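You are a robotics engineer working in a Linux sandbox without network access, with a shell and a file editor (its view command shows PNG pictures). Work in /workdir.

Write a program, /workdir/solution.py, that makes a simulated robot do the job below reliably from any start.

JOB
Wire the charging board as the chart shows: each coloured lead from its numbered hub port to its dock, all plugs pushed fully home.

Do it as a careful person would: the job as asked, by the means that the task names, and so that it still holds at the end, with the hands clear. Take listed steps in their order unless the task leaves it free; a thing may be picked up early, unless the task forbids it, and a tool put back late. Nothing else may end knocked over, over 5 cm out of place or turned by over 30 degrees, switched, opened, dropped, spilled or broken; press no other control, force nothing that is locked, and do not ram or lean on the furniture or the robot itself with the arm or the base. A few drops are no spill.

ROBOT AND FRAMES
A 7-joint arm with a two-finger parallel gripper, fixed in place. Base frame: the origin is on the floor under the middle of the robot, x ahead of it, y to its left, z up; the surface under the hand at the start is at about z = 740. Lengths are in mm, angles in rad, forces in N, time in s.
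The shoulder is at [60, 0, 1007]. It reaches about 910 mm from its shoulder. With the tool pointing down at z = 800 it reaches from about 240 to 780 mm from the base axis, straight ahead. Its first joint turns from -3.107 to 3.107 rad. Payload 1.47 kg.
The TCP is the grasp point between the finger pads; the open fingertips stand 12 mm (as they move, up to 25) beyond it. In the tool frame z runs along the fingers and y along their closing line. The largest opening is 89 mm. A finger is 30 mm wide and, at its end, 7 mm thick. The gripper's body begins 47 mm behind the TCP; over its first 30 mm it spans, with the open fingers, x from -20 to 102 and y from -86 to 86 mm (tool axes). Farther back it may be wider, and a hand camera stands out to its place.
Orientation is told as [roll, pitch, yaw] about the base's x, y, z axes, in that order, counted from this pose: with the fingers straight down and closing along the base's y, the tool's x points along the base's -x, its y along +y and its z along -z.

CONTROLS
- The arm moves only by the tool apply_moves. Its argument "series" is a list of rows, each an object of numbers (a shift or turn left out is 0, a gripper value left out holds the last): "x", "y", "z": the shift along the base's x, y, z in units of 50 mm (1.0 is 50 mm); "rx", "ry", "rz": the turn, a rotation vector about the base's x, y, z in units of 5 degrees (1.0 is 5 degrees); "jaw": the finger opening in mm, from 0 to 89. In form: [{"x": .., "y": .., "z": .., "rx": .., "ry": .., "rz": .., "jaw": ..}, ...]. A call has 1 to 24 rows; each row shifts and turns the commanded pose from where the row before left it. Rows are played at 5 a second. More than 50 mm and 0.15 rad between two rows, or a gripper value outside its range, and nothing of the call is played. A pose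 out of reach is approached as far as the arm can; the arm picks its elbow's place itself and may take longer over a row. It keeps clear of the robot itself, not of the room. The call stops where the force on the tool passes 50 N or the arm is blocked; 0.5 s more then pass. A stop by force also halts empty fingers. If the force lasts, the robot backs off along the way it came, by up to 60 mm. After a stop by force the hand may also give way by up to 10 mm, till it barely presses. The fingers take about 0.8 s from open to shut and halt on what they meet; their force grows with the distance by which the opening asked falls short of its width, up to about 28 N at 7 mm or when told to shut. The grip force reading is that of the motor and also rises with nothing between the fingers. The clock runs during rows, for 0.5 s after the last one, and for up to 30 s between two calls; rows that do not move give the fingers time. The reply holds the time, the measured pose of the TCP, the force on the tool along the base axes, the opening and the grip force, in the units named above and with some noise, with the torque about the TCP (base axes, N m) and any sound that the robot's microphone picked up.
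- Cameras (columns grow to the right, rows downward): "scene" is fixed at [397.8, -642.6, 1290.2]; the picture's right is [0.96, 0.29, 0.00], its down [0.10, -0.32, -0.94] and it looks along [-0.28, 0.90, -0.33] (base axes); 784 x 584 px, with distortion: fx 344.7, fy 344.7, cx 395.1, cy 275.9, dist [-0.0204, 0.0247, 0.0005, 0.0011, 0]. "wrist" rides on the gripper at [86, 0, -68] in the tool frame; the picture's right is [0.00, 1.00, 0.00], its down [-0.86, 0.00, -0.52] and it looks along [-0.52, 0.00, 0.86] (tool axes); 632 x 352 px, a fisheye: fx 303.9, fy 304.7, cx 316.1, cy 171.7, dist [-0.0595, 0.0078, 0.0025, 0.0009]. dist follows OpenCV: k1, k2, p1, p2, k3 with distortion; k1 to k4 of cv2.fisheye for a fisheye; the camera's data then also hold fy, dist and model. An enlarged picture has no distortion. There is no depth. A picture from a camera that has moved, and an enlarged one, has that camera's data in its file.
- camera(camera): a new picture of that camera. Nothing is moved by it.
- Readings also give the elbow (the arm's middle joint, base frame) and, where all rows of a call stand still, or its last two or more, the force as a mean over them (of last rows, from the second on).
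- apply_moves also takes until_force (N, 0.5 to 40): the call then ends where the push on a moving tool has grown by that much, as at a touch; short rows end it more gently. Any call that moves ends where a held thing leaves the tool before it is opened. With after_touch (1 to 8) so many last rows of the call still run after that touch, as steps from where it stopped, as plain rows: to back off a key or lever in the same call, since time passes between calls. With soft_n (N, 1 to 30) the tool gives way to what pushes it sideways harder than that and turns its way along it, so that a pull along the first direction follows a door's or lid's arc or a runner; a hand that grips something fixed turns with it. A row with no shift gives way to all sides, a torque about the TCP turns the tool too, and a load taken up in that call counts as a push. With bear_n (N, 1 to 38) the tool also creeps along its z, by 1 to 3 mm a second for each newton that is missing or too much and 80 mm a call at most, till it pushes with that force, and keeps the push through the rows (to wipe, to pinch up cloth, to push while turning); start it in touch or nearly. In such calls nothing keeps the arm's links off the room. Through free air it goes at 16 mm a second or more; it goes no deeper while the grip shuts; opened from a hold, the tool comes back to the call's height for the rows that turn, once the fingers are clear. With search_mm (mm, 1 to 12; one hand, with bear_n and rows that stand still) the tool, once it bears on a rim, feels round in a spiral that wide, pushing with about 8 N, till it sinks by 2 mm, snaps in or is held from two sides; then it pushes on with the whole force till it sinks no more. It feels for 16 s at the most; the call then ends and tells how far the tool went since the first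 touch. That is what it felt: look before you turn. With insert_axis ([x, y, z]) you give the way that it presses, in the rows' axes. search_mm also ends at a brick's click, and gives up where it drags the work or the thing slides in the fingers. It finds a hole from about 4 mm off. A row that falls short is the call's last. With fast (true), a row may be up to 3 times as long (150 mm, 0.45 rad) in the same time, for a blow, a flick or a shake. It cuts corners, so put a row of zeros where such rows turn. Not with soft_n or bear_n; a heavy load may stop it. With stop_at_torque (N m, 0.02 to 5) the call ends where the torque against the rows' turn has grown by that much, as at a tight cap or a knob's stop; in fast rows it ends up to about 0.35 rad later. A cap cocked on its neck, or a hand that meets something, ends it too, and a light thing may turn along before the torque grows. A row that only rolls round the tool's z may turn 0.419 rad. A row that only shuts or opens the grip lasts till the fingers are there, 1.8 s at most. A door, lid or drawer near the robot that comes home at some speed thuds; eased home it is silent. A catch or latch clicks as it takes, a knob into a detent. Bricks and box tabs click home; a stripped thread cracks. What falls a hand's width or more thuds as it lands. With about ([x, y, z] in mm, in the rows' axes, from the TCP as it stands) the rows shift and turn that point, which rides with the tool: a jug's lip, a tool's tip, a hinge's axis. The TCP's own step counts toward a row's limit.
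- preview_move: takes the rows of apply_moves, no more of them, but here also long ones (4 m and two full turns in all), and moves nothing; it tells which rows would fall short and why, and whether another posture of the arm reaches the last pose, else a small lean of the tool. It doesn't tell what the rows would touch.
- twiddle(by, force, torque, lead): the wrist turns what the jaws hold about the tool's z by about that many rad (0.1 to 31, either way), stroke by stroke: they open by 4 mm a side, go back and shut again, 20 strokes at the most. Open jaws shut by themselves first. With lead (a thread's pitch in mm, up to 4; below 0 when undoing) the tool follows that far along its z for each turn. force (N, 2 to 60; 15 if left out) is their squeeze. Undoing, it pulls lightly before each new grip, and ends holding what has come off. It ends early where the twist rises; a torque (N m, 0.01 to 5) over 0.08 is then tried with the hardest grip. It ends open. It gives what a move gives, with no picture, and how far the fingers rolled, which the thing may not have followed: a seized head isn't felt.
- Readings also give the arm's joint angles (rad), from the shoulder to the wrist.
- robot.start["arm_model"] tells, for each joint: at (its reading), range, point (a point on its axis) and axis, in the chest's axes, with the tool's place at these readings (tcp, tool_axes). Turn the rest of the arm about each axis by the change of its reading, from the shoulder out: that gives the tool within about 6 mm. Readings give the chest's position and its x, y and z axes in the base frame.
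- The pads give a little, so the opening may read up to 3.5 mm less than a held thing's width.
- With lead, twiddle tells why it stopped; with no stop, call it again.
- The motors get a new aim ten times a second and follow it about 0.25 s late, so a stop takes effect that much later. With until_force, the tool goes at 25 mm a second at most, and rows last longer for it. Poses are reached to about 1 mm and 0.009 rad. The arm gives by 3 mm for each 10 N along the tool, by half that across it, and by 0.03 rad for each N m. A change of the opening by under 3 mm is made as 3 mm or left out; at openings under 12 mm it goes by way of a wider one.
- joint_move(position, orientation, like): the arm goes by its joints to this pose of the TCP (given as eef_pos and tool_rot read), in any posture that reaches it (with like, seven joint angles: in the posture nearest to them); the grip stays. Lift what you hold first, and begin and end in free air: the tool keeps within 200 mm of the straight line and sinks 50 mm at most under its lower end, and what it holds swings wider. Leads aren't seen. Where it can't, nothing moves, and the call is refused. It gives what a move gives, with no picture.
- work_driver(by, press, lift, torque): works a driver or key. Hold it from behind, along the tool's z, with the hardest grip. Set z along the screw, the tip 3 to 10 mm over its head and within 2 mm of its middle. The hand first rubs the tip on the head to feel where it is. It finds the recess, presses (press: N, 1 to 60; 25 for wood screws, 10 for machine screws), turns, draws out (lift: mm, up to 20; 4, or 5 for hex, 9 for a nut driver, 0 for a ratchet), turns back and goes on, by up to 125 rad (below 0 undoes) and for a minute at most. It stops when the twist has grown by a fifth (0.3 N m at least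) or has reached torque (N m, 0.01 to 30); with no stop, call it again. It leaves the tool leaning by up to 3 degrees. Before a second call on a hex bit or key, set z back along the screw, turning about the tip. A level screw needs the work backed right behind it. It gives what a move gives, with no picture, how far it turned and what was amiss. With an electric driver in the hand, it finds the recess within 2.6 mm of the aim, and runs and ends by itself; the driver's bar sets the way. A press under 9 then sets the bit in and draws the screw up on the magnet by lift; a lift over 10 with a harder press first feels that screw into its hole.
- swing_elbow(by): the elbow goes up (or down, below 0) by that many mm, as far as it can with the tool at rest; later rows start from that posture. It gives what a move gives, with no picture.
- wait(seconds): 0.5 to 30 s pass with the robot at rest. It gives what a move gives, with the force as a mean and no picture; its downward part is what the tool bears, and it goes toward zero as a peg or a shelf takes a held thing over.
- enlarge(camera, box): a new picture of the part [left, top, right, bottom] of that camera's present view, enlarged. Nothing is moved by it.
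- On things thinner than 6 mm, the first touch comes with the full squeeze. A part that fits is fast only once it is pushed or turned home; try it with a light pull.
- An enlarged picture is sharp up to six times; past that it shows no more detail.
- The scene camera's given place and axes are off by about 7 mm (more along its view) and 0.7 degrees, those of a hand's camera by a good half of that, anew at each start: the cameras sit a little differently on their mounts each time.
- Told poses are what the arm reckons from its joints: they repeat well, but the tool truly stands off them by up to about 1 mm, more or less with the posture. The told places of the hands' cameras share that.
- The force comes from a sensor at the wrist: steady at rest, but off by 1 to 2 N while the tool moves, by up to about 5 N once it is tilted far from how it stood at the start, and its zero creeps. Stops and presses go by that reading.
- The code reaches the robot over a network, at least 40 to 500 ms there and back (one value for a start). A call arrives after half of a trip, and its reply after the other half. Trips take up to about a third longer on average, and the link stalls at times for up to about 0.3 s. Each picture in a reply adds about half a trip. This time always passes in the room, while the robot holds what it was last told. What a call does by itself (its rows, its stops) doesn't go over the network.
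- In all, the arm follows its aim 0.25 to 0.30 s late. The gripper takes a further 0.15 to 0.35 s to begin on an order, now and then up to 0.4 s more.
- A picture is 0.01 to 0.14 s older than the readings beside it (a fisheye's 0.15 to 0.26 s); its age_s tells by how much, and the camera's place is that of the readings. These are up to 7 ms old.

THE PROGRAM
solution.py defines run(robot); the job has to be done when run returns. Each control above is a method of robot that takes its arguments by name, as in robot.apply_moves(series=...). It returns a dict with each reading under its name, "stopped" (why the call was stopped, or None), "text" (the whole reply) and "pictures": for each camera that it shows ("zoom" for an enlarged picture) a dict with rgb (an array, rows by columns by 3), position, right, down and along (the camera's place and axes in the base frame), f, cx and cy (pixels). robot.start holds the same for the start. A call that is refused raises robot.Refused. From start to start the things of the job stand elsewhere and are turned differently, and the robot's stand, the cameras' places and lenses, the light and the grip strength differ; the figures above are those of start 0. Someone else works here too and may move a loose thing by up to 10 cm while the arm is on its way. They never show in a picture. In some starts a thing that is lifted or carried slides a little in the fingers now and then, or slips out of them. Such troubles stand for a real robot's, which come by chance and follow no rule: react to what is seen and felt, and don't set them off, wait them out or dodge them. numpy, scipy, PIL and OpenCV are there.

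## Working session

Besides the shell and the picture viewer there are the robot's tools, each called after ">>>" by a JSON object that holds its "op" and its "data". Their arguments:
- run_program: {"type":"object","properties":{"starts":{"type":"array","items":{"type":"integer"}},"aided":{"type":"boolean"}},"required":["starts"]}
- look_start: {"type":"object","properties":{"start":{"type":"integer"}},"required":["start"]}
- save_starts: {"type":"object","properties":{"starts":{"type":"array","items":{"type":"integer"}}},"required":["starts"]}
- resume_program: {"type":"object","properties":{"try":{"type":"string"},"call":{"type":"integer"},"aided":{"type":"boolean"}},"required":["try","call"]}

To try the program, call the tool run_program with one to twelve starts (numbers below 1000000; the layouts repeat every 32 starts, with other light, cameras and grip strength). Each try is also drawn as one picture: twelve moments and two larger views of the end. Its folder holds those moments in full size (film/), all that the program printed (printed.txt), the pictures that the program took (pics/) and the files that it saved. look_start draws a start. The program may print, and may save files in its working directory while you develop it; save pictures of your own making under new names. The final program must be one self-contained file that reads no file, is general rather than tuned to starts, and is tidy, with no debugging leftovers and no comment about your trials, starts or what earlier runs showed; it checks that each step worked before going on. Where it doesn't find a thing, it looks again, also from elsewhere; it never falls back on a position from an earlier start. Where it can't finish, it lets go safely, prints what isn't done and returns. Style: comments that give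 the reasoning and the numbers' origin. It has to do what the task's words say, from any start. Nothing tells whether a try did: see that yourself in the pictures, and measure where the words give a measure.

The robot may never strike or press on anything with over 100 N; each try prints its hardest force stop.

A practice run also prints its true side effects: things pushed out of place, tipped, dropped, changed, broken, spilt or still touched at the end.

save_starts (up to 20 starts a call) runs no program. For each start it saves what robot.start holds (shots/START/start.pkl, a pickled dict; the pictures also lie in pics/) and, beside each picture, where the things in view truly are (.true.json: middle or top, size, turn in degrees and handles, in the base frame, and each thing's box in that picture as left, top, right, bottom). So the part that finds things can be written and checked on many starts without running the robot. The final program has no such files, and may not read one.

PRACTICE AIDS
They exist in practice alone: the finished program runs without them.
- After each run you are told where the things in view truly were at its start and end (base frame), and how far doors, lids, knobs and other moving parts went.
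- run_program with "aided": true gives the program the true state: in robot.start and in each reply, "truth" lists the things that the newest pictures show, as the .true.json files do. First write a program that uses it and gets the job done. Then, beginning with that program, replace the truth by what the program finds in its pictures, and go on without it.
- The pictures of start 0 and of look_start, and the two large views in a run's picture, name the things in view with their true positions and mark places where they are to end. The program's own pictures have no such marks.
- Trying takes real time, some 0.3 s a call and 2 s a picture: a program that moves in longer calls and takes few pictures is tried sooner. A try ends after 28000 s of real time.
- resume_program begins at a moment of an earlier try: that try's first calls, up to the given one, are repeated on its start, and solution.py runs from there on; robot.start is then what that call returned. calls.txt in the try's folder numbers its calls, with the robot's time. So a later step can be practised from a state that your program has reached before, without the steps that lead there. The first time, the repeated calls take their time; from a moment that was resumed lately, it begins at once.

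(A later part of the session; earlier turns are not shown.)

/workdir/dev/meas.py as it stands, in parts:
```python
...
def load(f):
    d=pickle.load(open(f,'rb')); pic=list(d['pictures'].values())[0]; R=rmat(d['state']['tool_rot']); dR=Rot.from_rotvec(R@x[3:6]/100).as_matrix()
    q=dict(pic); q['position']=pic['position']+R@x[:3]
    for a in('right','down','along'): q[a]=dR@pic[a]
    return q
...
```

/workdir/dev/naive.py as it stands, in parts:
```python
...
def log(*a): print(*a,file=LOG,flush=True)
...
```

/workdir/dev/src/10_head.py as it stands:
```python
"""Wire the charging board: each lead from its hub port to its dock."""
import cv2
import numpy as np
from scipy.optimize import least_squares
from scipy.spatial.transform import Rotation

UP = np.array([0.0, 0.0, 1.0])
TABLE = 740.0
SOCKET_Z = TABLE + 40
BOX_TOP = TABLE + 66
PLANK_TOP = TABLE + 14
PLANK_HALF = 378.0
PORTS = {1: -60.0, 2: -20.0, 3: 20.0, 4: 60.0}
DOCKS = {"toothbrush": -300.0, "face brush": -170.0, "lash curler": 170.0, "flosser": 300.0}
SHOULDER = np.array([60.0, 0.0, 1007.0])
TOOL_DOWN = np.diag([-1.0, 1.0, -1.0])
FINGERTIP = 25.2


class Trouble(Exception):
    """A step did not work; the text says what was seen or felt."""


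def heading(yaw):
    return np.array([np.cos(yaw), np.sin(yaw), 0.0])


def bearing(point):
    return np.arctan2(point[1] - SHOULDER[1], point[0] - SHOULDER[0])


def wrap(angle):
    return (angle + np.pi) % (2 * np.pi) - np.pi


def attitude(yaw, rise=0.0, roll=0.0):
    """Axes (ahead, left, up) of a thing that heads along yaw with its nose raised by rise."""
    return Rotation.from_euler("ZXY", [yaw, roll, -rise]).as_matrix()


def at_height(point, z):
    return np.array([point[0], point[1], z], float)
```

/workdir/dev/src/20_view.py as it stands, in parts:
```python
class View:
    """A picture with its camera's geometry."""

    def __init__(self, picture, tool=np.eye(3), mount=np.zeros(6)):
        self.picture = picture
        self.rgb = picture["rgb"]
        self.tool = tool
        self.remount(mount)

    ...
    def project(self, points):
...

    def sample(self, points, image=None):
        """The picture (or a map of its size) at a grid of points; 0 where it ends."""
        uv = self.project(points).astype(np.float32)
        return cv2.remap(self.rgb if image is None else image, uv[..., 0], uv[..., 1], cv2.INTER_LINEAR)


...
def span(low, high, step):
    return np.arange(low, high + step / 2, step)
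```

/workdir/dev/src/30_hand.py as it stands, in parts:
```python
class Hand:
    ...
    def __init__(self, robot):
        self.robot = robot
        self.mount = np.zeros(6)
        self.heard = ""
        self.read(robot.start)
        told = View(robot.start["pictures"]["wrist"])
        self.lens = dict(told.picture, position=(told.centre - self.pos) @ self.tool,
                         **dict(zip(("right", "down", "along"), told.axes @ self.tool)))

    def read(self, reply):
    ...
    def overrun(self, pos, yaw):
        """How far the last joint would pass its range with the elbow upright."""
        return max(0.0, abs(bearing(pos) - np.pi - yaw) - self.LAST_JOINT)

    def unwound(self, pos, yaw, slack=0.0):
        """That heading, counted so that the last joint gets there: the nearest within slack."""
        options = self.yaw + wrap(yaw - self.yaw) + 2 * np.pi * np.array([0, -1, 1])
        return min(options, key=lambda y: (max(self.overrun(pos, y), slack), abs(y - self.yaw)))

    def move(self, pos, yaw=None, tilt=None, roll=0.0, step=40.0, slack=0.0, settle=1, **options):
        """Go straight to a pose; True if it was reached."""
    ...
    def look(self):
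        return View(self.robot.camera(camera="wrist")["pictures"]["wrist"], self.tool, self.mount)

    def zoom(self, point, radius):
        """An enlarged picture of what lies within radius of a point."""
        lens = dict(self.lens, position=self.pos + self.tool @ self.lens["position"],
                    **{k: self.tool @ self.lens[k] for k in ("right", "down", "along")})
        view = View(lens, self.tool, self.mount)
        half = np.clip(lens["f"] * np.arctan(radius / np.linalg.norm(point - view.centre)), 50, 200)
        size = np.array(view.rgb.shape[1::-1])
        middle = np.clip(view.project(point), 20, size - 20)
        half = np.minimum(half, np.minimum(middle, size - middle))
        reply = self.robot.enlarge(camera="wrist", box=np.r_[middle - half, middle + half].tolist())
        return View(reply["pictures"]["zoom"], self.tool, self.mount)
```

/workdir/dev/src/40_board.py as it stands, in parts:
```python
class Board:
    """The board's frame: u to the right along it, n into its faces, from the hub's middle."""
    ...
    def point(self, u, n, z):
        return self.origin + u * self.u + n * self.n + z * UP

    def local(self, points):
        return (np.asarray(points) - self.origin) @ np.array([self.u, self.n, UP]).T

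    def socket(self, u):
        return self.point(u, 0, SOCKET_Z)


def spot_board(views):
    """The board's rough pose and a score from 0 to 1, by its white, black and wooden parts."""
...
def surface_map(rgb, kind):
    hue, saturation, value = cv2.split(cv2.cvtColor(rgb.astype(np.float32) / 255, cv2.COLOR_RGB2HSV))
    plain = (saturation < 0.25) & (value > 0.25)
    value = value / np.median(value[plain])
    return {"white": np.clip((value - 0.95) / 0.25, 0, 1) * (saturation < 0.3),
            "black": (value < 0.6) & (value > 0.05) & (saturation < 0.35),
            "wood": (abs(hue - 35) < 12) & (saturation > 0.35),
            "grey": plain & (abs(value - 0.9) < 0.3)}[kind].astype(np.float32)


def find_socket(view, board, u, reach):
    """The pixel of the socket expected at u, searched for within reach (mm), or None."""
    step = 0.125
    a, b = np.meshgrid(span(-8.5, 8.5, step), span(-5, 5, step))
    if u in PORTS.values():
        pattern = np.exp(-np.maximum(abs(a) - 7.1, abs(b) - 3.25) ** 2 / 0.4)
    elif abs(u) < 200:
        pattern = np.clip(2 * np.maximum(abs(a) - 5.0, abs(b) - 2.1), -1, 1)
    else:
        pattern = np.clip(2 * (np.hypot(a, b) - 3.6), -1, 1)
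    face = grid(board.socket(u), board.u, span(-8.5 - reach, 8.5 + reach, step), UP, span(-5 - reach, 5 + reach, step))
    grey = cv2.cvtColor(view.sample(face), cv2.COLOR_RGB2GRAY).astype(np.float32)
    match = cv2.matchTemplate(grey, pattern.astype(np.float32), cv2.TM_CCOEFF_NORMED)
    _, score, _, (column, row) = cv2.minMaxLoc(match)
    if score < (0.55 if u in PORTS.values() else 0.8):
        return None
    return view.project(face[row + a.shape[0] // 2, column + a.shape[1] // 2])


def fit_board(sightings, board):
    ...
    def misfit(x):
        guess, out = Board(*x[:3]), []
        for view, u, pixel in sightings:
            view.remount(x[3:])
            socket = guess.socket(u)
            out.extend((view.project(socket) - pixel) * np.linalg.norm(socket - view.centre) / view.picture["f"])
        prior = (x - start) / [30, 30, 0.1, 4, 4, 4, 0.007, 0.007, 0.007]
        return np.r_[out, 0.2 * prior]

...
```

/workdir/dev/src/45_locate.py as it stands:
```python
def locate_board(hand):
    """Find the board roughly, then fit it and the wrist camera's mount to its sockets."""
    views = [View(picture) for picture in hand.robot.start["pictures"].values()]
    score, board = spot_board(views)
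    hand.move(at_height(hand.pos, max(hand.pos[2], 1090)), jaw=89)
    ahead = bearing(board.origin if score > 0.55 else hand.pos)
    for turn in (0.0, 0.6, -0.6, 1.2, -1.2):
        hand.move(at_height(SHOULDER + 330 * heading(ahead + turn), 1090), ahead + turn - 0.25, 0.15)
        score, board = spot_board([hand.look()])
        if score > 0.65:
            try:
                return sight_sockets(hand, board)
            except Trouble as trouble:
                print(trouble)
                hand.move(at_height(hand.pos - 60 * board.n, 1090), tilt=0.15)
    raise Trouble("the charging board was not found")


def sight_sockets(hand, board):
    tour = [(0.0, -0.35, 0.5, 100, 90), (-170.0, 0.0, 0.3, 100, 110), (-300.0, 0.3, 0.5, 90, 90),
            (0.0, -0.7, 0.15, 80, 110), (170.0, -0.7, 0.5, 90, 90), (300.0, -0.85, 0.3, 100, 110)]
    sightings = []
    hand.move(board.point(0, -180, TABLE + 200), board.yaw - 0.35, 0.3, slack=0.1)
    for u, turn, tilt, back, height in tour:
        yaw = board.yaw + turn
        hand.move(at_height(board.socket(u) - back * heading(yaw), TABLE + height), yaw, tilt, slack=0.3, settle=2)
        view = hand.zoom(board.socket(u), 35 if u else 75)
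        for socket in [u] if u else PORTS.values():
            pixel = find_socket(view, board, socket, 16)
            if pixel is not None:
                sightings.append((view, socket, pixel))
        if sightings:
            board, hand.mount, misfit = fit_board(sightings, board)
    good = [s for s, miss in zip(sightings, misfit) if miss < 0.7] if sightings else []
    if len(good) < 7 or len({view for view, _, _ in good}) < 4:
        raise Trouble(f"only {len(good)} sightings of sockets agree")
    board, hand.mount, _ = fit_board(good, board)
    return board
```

```bash
cd /workdir && python3 - <<'E'
import re
def sub(f,a,b):
    s=open(f).read(); assert a in s,(f,a); open(f,'w').write(s.replace(a,b))
sub('dev/src/40_board.py','''    """The pixel of the socket expected at u, searched for within reach (mm), or None."""
    step = 0.125
    a, b = np.meshgrid(span(-8.5, 8.5, step), span(-5, 5, step))
''','''    """Where on the face the socket expected at u appears, within reach (mm), or None."""
    step = 0.125
    half = 8.5 if u in PORTS.values() else 6.5 if abs(u) < 200 else 5.25
    a, b = np.meshgrid(span(-half, half, step), span(-5, 5, step))
''')
sub('dev/src/40_board.py','span(-8.5 - reach, 8.5 + reach, step)','span(-half - reach, half + reach, step)')
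sub('dev/src/40_board.py','return view.project(face[row + a.shape[0] // 2, column + a.shape[1] // 2])','return face[row + a.shape[0] // 2, column + a.shape[1] // 2]')
sub('dev/src/45_locate.py','''            pixel = find_socket(view, board, socket, 16)
            if pixel is not None:
                sightings.append((view, socket, pixel))''','''            seen = find_socket(view, board, socket, 16)
            if seen is not None:
                sightings.append((view, socket, view.project(seen)))''')
sub('dev/src/45_locate.py','(300.0, -0.85, 0.3, 100, 110)]','(300.0, -0.85, 0.3, 100, 110),\n            (0.0, 0.8, 0.3, 130, 110)]')
sub('dev/src/45_locate.py','''        score, board = spot_board([hand.look()])
        if score > 0.65:
''','''        view = hand.look()
        score, board = spot_board([view])
        if score > 0.65:
            hand.white = white_of(view.rgb)
''')
sub('dev/src/45_locate.py','''        yaw = board.yaw + turn
        hand.move(at_height''','''        yaw = board.yaw + turn
        if abs(hand.unwound(board.socket(u), yaw, 0.3) - hand.yaw) > np.pi:
            hand.move(board.point(u, -180, TABLE + 130), yaw, tilt, slack=0.3)
        hand.move(at_height''')
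sub('dev/src/20_view.py','''    def __init__(self, picture, tool=np.eye(3), mount=np.zeros(6)):
        self.picture = picture
        self.rgb = picture["rgb"]
''','''    def __init__(self, picture, tool=np.eye(3), mount=np.zeros(6), white=np.ones(3)):
        self.picture = picture
        self.rgb = picture["rgb"]
        self.colours = lead_colours(self.rgb / white)
''')
sub('dev/src/20_view.py','''    def sample(self, points, image=None):
        """The picture (or a map of its size) at a grid of points; 0 where it ends."""
        uv = self.project(points).astype(np.float32)
        return cv2.remap(self.rgb if image is None else image, uv[..., 0], uv[..., 1], cv2.INTER_LINEAR)
''','''    def sample(self, points, image=None, how=cv2.INTER_LINEAR):
        """The picture (or a map of its size) at a grid of points; 0 where it ends."""
        uv = self.project(points).astype(np.float32)
        return cv2.remap(self.rgb if image is None else image, uv[..., 0], uv[..., 1], how)

    def scale(self, point):
        """Millimetres per pixel at a point."""
        return np.linalg.norm(point - self.centre) / self.picture["f"]


def hsv(rgb):
    return cv2.split(cv2.cvtColor(rgb.astype(np.float32) / 255, cv2.COLOR_RGB2HSV))


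def white_of(rgb):
    """The camera's colour cast, taken from the grey table."""
    _, saturation, value = hsv(rgb)
    grey = np.median(rgb[(saturation < 0.25) & (value > 0.3) & (value < 0.9)], axis=0)
    return grey / grey.mean()


def lead_colours(rgb):
    """For each pixel the number of the lead whose colour it has, or 0."""
    hue, saturation, value = hsv(cv2.GaussianBlur(rgb, (0, 0), 0.7))
    hue = (hue + 60) % 360 - 60
    tests = {"red": (abs(hue) < 11) & (saturation > 0.38),
             "orange": (hue >= 11) & (hue < 19 + 13 * saturation) & (saturation > 0.42),
             "green": (abs(hue - 120) < 22) & (saturation > 0.28),
             "blue": (abs(hue - 219) < 14) & (saturation > 0.34)}
    return sum(COLOURS[name] * (test & (value > 0.12)) for name, test in tests.items()).astype(np.uint8)
''')
sub('dev/src/40_board.py','cv2.split(cv2.cvtColor(rgb.astype(np.float32) / 255, cv2.COLOR_RGB2HSV))','hsv(rgb)')
sub('dev/src/40_board.py','np.linalg.norm(socket - view.centre) / view.picture["f"]','view.scale(socket)')
sub('dev/src/10_head.py','FINGERTIP = 25.2\n','FINGERTIP = 25.2\nCOLOURS = {"red": 1, "orange": 2, "green": 3, "blue": 4}\n')
sub('dev/src/10_head.py','import cv2\n','from itertools import product\n\nimport cv2\n')
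sub('dev/src/30_hand.py','        self.heard = ""\n','        self.white = np.ones(3)\n        self.heard = ""\n')
sub('dev/src/30_hand.py','["zoom"], self.tool, self.mount)','["zoom"], self.tool, self.mount, self.white)')
sub('dev/src/30_hand.py','''    def unwound(self, pos, yaw, slack=0.0):
        """That heading, counted so that the last joint gets there: the nearest within slack."""
        options = self.yaw + wrap(yaw - self.yaw) + 2 * np.pi * np.array([0, -1, 1])
        return min(options, key=lambda y: (max(self.overrun(pos, y), slack), abs(y - self.yaw)))
''','''    def unwound(self, pos, yaw, slack=0.0, near=None):
        """That heading, counted so that the last joint gets there: the nearest within slack."""
        near = self.yaw if near is None else near
        options = near + wrap(yaw - near) + 2 * np.pi * np.array([0, -1, 1])
        return min(options, key=lambda y: (max(self.overrun(pos, y), slack), abs(y - near)))
''')
E
cat > dev/src/50_plugs.py <<'E'


BODY = 28.0
RELIEF = 10.0
CABLE = 4.0
CABLE_LENGTH = 420.0


def cone(front, front_radius, rear, rear_radius):
    angles = np.linspace(0, 2 * np.pi, 16, endpoint=False)
    return np.array([[x, radius * np.cos(a), radius * np.sin(a)]
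                     for x, radius in ((front, front_radius), (rear, rear_radius)) for a in angles])


class Kind:
    """The shape of a plug: its coloured body and strain relief, each as a convex set of points."""

    def __init__(self, name, width, height, tip):
        self.name, self.width, self.height, self.tip = name, width, height, tip
        if width == height:
            body = cone(0, width / 2, -BODY, width / 2)
        else:
            corners = np.array(list(product((-1, 1), repeat=3))) * (np.array([BODY, width, height]) / 2 - 1.9)
            rounding = np.array([d for d in product((-1, 0, 1), repeat=3) if any(d)])
            rounding = 1.9 * rounding / np.linalg.norm(rounding, axis=1, keepdims=True)
            body = (corners[:, None] + rounding).reshape(-1, 3) - [BODY / 2, 0, 0]
        self.parts = [body, cone(-BODY, 4.2, -BODY - RELIEF, 2.7)]


USB_A = Kind("USB-A", 17.0, 10.0, 9.0)
USB_C = Kind("USB-C", 13.0, 10.0, 6.0)
BARREL = Kind("barrel", 11.5, 11.5, 10.0)


class Plug:
    """A plug's pose: the middle of its body's front face and its axes (ahead, left, up)."""

    def __init__(self, colour, kind, front, axes, support=0.0):
        self.colour, self.kind, self.front, self.axes, self.support = colour, kind, front, axes, support
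        self.yaw, self.roll, pitch = Rotation.from_matrix(axes).as_euler("ZXY")
        self.rise = -pitch
        self.middle = self.along(-BODY / 2)
        self.tip = self.along(kind.tip)

    def along(self, x):
        return self.front + x * self.axes[:, 0]

    def placed(self, pos, axes):
        """This pose, given in a frame at pos with those axes, in the outer frame."""
        return Plug(self.colour, self.kind, pos + axes @ self.front, axes @ self.axes, self.support)

    def seen_from(self, pos, axes):
        return self.placed(-pos @ axes, axes.T)

    def silhouette(self, view):
        mask = np.zeros(view.colours.shape, np.uint8)
        for part in self.kind.parts:
            corners = np.clip(view.project(self.front + part @ self.axes.T), -2000, 2000)
            cv2.fillConvexPoly(mask, cv2.convexHull(np.round(corners * 8).astype(np.int32)), 1, shift=3)
        return mask

    def fitted(self, view, spread):
        """The pose near this one at which the plug's outline lies on the edges of its colour.

        spread tells how far it may differ: along and about its own three axes (mm, rad).
        The result's support is the part of its outline that lies on such edges.
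        """
        scale = view.scale(self.middle)
        other = (view.colours != COLOURS[self.colour]) & (view.colours > 0)
        other = cv2.dilate(other.astype(np.uint8), np.ones((5, 5), np.uint8)) > 0
        edge = rim((view.colours == COLOURS[self.colour]).astype(np.uint8)) & ~other

        def pose(x):
            axes = self.axes @ Rotation.from_rotvec(x[3:] * spread[3:]).as_matrix()
            return self.middle + self.axes @ (x[:3] * spread[:3]) + axes[:, 0] * BODY / 2, axes

        def distances(x, pixels):
            front, axes = pose(x)
            outlines = [view.project(front + part @ axes.T) for part in self.kind.parts]
            return scale * (0.5 + np.min([hull_distance(pixels, outline) for outline in outlines], axis=0))

        def misfit(x, pixels, soft):
            return np.r_[soft * np.arctan(distances(x, pixels) / soft) * 30 / np.sqrt(len(pixels)), x]

        x = np.zeros(6)
        pixels = np.argwhere(edge)[:, ::-1]
        for gate, soft in ((6.0, 1.5), (2.0, 0.4), (1.0, 0.15)):
            near = pixels[abs(distances(x, pixels)) < gate]
            if len(near) < 20:
                return Plug(self.colour, self.kind, self.front, self.axes)
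            near = near[::len(near) // 300 + 1]
            x = least_squares(misfit, x, args=(near, max(soft, scale / 2)), max_nfev=12).x
        plug = Plug(self.colour, self.kind, *pose(x))
        outline = rim(plug.silhouette(view))
        away = cv2.distanceTransform((~edge).astype(np.uint8), cv2.DIST_L2, 3)
        plug.support = np.sum(away[outline] < max(0.4 / scale, 1.2)) / max(outline.sum(), 1)
        return plug


def rim(mask):
    return mask > cv2.erode(mask, np.ones((3, 3), np.uint8))


def hull_distance(pixels, points):
    """How far each pixel lies outside the convex hull of the points (below 0: inside)."""
    corners = points[cv2.convexHull(points.astype(np.float32), returnPoints=False)[:, 0]]
    sides = np.roll(corners, -1, axis=0) - corners
    normals = sides[:, ::-1] * [1, -1] / (np.hypot(*sides.T)[:, None] + 1e-9)
    return (pixels @ normals.T - (corners * normals).sum(1)).max(1)


ON_TABLE = np.array([6.0, 6.0, 1.0, 0.1, 0.05, 0.3])


def lying(colour, kinds, front, yaw, view):
    """The kind of plug, flat or on its side, that best fits the picture near that place."""
    guesses = [Plug(colour, kind, at_height(front, TABLE + height / 2), attitude(yaw, 0, roll))
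               for kind in kinds for height, roll in {kind.width: np.pi / 2, kind.height: 0.0}.items()]
    return max((guess.fitted(view, ON_TABLE) for guess in guesses),
               key=lambda plug: plug.support - 0.05 * abs(plug.roll))
E
cat > dev/t_fit2.py <<'E'
import sys,re,time,glob,pickle
for f in sorted(glob.glob('dev/src/[1-5]*.py')): exec(open(f).read())
np.set_printoptions(precision=1,suppress=True,linewidth=200)
def loadv(f,white=np.ones(3)):
    d=pickle.load(open(f,'rb')); v=View(d['pictures']['x'],white=white); v.centre=d['centre']; v.axes=d['axes']; v.tool=d['tool']; return v,Board(*d['board'])
def handof(v):
    p=v.picture; return p['position']-v.tool@np.array([86,0,-68.]), v.tool@TOOL_DOWN
def draw(v,p,S=470):
    im=v.rgb[:,:,::-1].copy(); im[rim((v.colours==COLOURS[p.colour]).astype(np.uint8))]=(0,255,255); im[rim(p.silhouette(v))]=255
    return cv2.resize(im[::-1,::-1],(S,S),interpolation=cv2.INTER_AREA)
if __name__=='__main__':
  ims=[]
  for D in sorted(glob.glob('runs/013*')):
    white=white_of(loadv(D+'/o0.pkl')[0].rgb); k=0; txt=open(D+'/log.txt').read().split('== ')[1:]
    for t in txt:
        if 'touch' not in t: continue
        k+=1; col,end=t.split()[:2]; end=int(end)
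        m=re.findall(r'\[(\d+) \[(.*?)\] yaw (\S+)',t.splitlines()[0])[end]; K={17:USB_A,13:USB_C,12:BARREL}[int(m[0])]
        v,b=loadv(f'{D}/h{k}.pkl',white); c=b.point(*map(float,m[1].split())); yaw=b.yaw+np.radians(float(m[2])); t0=time.time()
        p=lying(col,[USB_A,USB_C if col in('red','blue') else BARREL],c+heading(yaw)*(19-K.tip/2)+[2,-2,0],yaw+.1,v); t0=time.time()-t0
        g,_=loadv(f'{D}/g{k}.pkl',white); pos,ax=handof(g); h=p.seen_from(pos,ax); h=Plug(col,K,h.front*[1,0,1],attitude(0,h.rise)).placed(pos,ax)
        pg=h.fitted(g,np.array([3,3,.5,.02,.03,.02])); hg=pg.seen_from(pos,ax)
        s,_=loadv(f'{D}/s{k}.pkl',white); pos,ax=handof(s); ps=hg.placed(pos,ax).fitted(s,np.array([1.5,1,1.5,.02,.1,.02])); hs=ps.seen_from(pos,ax)
        u=min([*PORTS.values(),*DOCKS.values()],key=lambda u:abs(u-b.local(pos)[0])); S=find_socket(s,b,u,4)
        print(D[-2:],col[:3],end,p.kind is K,f'{p.support:.2f} z{p.middle[2]-740:.1f} r{np.degrees(p.rise):.0f} | {pg.support:.2f}',hg.tip,f'{np.degrees(pg.rise):.1f} | {ps.support:.2f}',hs.tip-hg.tip,f'{np.degrees(ps.rise):.1f}','S',None if S is None else b.local(S)-[u,0,780],'T',b.local(ps.tip)-[u,0,780])
        if ps.support<.7 or abs(ps.rise)>.04: ims.append(draw(s,ps))
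  ims+=[ims[0]*0]*8
  cv2.imwrite('dev/v.jpg',np.vstack([np.hstack(ims[i:i+4]) for i in (0,4)])); print(t0)
E
python3 dev/t_fit2.py
```

```text
t0 red 0 True 0.96 z5.0 r0 | 0.55 [ 30.5   1.2 -20.8] 0.1 | 0.57 [-0.3  0.4  0. ] -1.4 S [-0.1 -0.  -0.1] T [ -0.4 -10.6  -0.1]
t0 ora 0 True 0.96 z5.5 r1 | 0.62 [ 30.1   2.  -20.4] 0.0 | 0.57 [-0.3 -0.1 -0. ] -1.0 S [-0.3 -0.  -0.2] T [ -1.6 -10.6   0.6]
t0 ora 1 True 0.94 z6.1 r0 | 0.73 [ 32.4   2.  -24.4] 0.9 | 0.60 [-0.1 -1.  -0.3] 0.2 S [ 0.  -0.  -0.2] T [-0.4 -9.7 -0.1]
t0 blu 0 True 0.96 z4.8 r-0 | 0.76 [ 31.4   1.2 -21.2] -0.3 | 0.91 [ 0.  -0.   0.2] -1.1 S [-0.1  0.  -0.4] T [ -0.5 -10.2  -0.9]
t0 blu 1 True 0.93 z4.9 r-1 | 0.77 [ 36.3   2.  -26.4] -0.2 | 0.48 [ 0. -1.  3.] 4.0 S None T [ 0.3 -1.2  3.2]
t0 gre 0 True 0.96 z4.1 r-0 | 0.95 [ 31.    1.4 -21.7] 0.1 | 0.88 [ 0.7 -0.5  0.1] -0.3 S [-0.1  0.  -0.2] T [-0.2 -9.3 -1. ]
t0 gre 1 True 0.95 z5.0 r-1 | 0.93 [ 32.6   1.3 -25.4] 0.6 | 0.91 [ 0.5  0.  -0.3] 1.1 S [-0.1  0.  -0.1] T [-0.1 -8.9 -0.4]
11 red 0 True 0.96 z4.7 r-1 | 0.58 [ 31.    0.2 -24.9] -0.9 | 0.74 [-0.1  0.7  0.3] -1.8 S [-0.4 -0.   0.1] T [ -0.3 -10.5   0.2]
11 ora 0 True 0.96 z4.9 r1 | 0.51 [ 31.3   0.4 -19.9] 1.0 | 0.57 [-0.6  0.4  0.1] -1.1 S [-0.1 -0.  -0.1] T [-1.1 -9.7  0.6]
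11 blu 0 True 0.80 z4.5 r0 | 0.77 [ 32.7   0.1 -24. ] 1.4 | 0.96 [0.8 0.1 0.4] 2.6 S [-0.3  0.   0. ] T [ 1.3 -7.7 -0.2]
11 blu 1 True 0.96 z4.5 r-1 | 0.91 [ 28.3   0.4 -26. ] -0.9 | 0.85 [-0.2  0.  -0. ] -0.9 S [ 0.5 -0.  -0.1] T [ 1.4 -9.9 -0.7]
11 gre 0 True 0.96 z4.0 r-0 | 0.80 [ 33.1  -0.1 -21.2] 0.4 | 0.96 [ 1.3 -0.  -0.4] 1.8 S [-0.2  0.   0. ] T [ 0.7 -7.9 -1.5]
11 gre 1 True 0.77 z4.9 r0 | 0.22 [ 29.7  -2.7 -33.6] -0.4 | 0.00 [ 0. -0.  0.] -0.6 S None T [ 3.9 -9.  -2. ]
13 red 0 True 0.96 z5.1 r0 | 0.56 [ 31.2   2.3 -20.9] 0.2 | 0.62 [-1.2  0.   0.3] 0.3 S [-0.1  0.  -0.5] T [ -1.1 -11.1   0.5]
13 ora 0 True 0.96 z5.3 r1 | 0.74 [ 30.5   2.9 -20.7] 0.2 | 0.51 [ 0.1 -0.3  0.2] -0.3 S [ 0.2 -0.  -0.5] T [ -1.7 -11.5  -0. ]
13 blu 0 True 0.96 z4.4 r1 | 0.81 [ 31.    4.4 -21.1] 0.9 | 0.87 [ 1.  -0.4 -0.8] 1.9 S [ 0.1 -0.  -0.8] T [-4.2 -8.2 -0.2]
13 blu 1 True 0.96 z4.8 r0 | 0.86 [ 26.1   2.  -25.2] 0.3 | 0.84 [-0.2  0.9  0.2] -0.2 S [-0.4  0.  -0.1] T [ -2.5 -10.8   0.6]
13 gre 0 True 0.96 z4.1 r0 | 0.83 [ 30.5   3.5 -21.4] 0.7 | 0.79 [-0.7 -0.2  0.8] -1.0 S [ 0.1  0.  -0.4] T [ -2.2 -11.4  -0.2]
13 gre 1 True 0.94 z5.0 r-1 | 0.88 [ 33.4   2.6 -26.2] 0.9 | 0.93 [0.1 0.2 0.2] 1.0 S [-0.1  0.  -1.2] T [-2.  -8.9  0. ]
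t5 red 0 True 0.96 z4.7 r1 | 0.69 [ 30.6  -0.3 -21.2] 0.4 | 0.35 [-0.3  1.1  2.1] 2.7 S [ 0.5 -0.  -0.4] T [ -0.6 -11.1   1.9]
t5 ora 0 True 0.96 z5.2 r0 | 0.63 [ 30.6   1.1 -20.5] 0.7 | 0.52 [ 0.  -0.6  0. ] -0.3 S [0.1 0.  0. ] T [ -0.7 -10.4  -0.3]
t5 blu 0 True 0.84 z4.8 r0 | 0.94 [ 30.4   1.7 -24.4] -0.1 | 0.87 [ 1.2 -0.1  0.1] 0.4 S [-1.5 -0.  -0.5] T [-2.5 -9.5 -0.2]
t5 blu 1 True 0.58 z4.9 r1 | 0.64 [ 24.    0.2 -25.1] 0.1 | 0.53 [1.1 0.5 3.4] 4.9 S None T [  0.  -13.    3.5]
t5 gre 0 True 0.96 z4.3 r0 | 0.96 [ 31.8   0.4 -21.6] 0.6 | 0.90 [ 0.  -0.   0.3] 1.4 S [ 0.3  0.  -0.2] T [-0.1 -8.7 -0.2]
t5 gre 1 True 0.70 z4.8 r-1 | 0.19 [ 31.5   0.8 -36.7] -1.2 | 0.00 [0. 0. 0.] -1.3 S None T [-1.1 -9.6 -0.9]
0.14152908325195312/workdir/dev/t_fit2.py:20: UserWarning: Gimbal lock detected. Setting third angle to zero since it is not possible to uniquely determine all angles.
  p=lying(col,[USB_A,USB_C if col in('red','blue') else BARREL],c+heading(yaw)*(19-K.tip/2)+[2,-2,0],yaw+.1,v); t0=time.time()-t0
```

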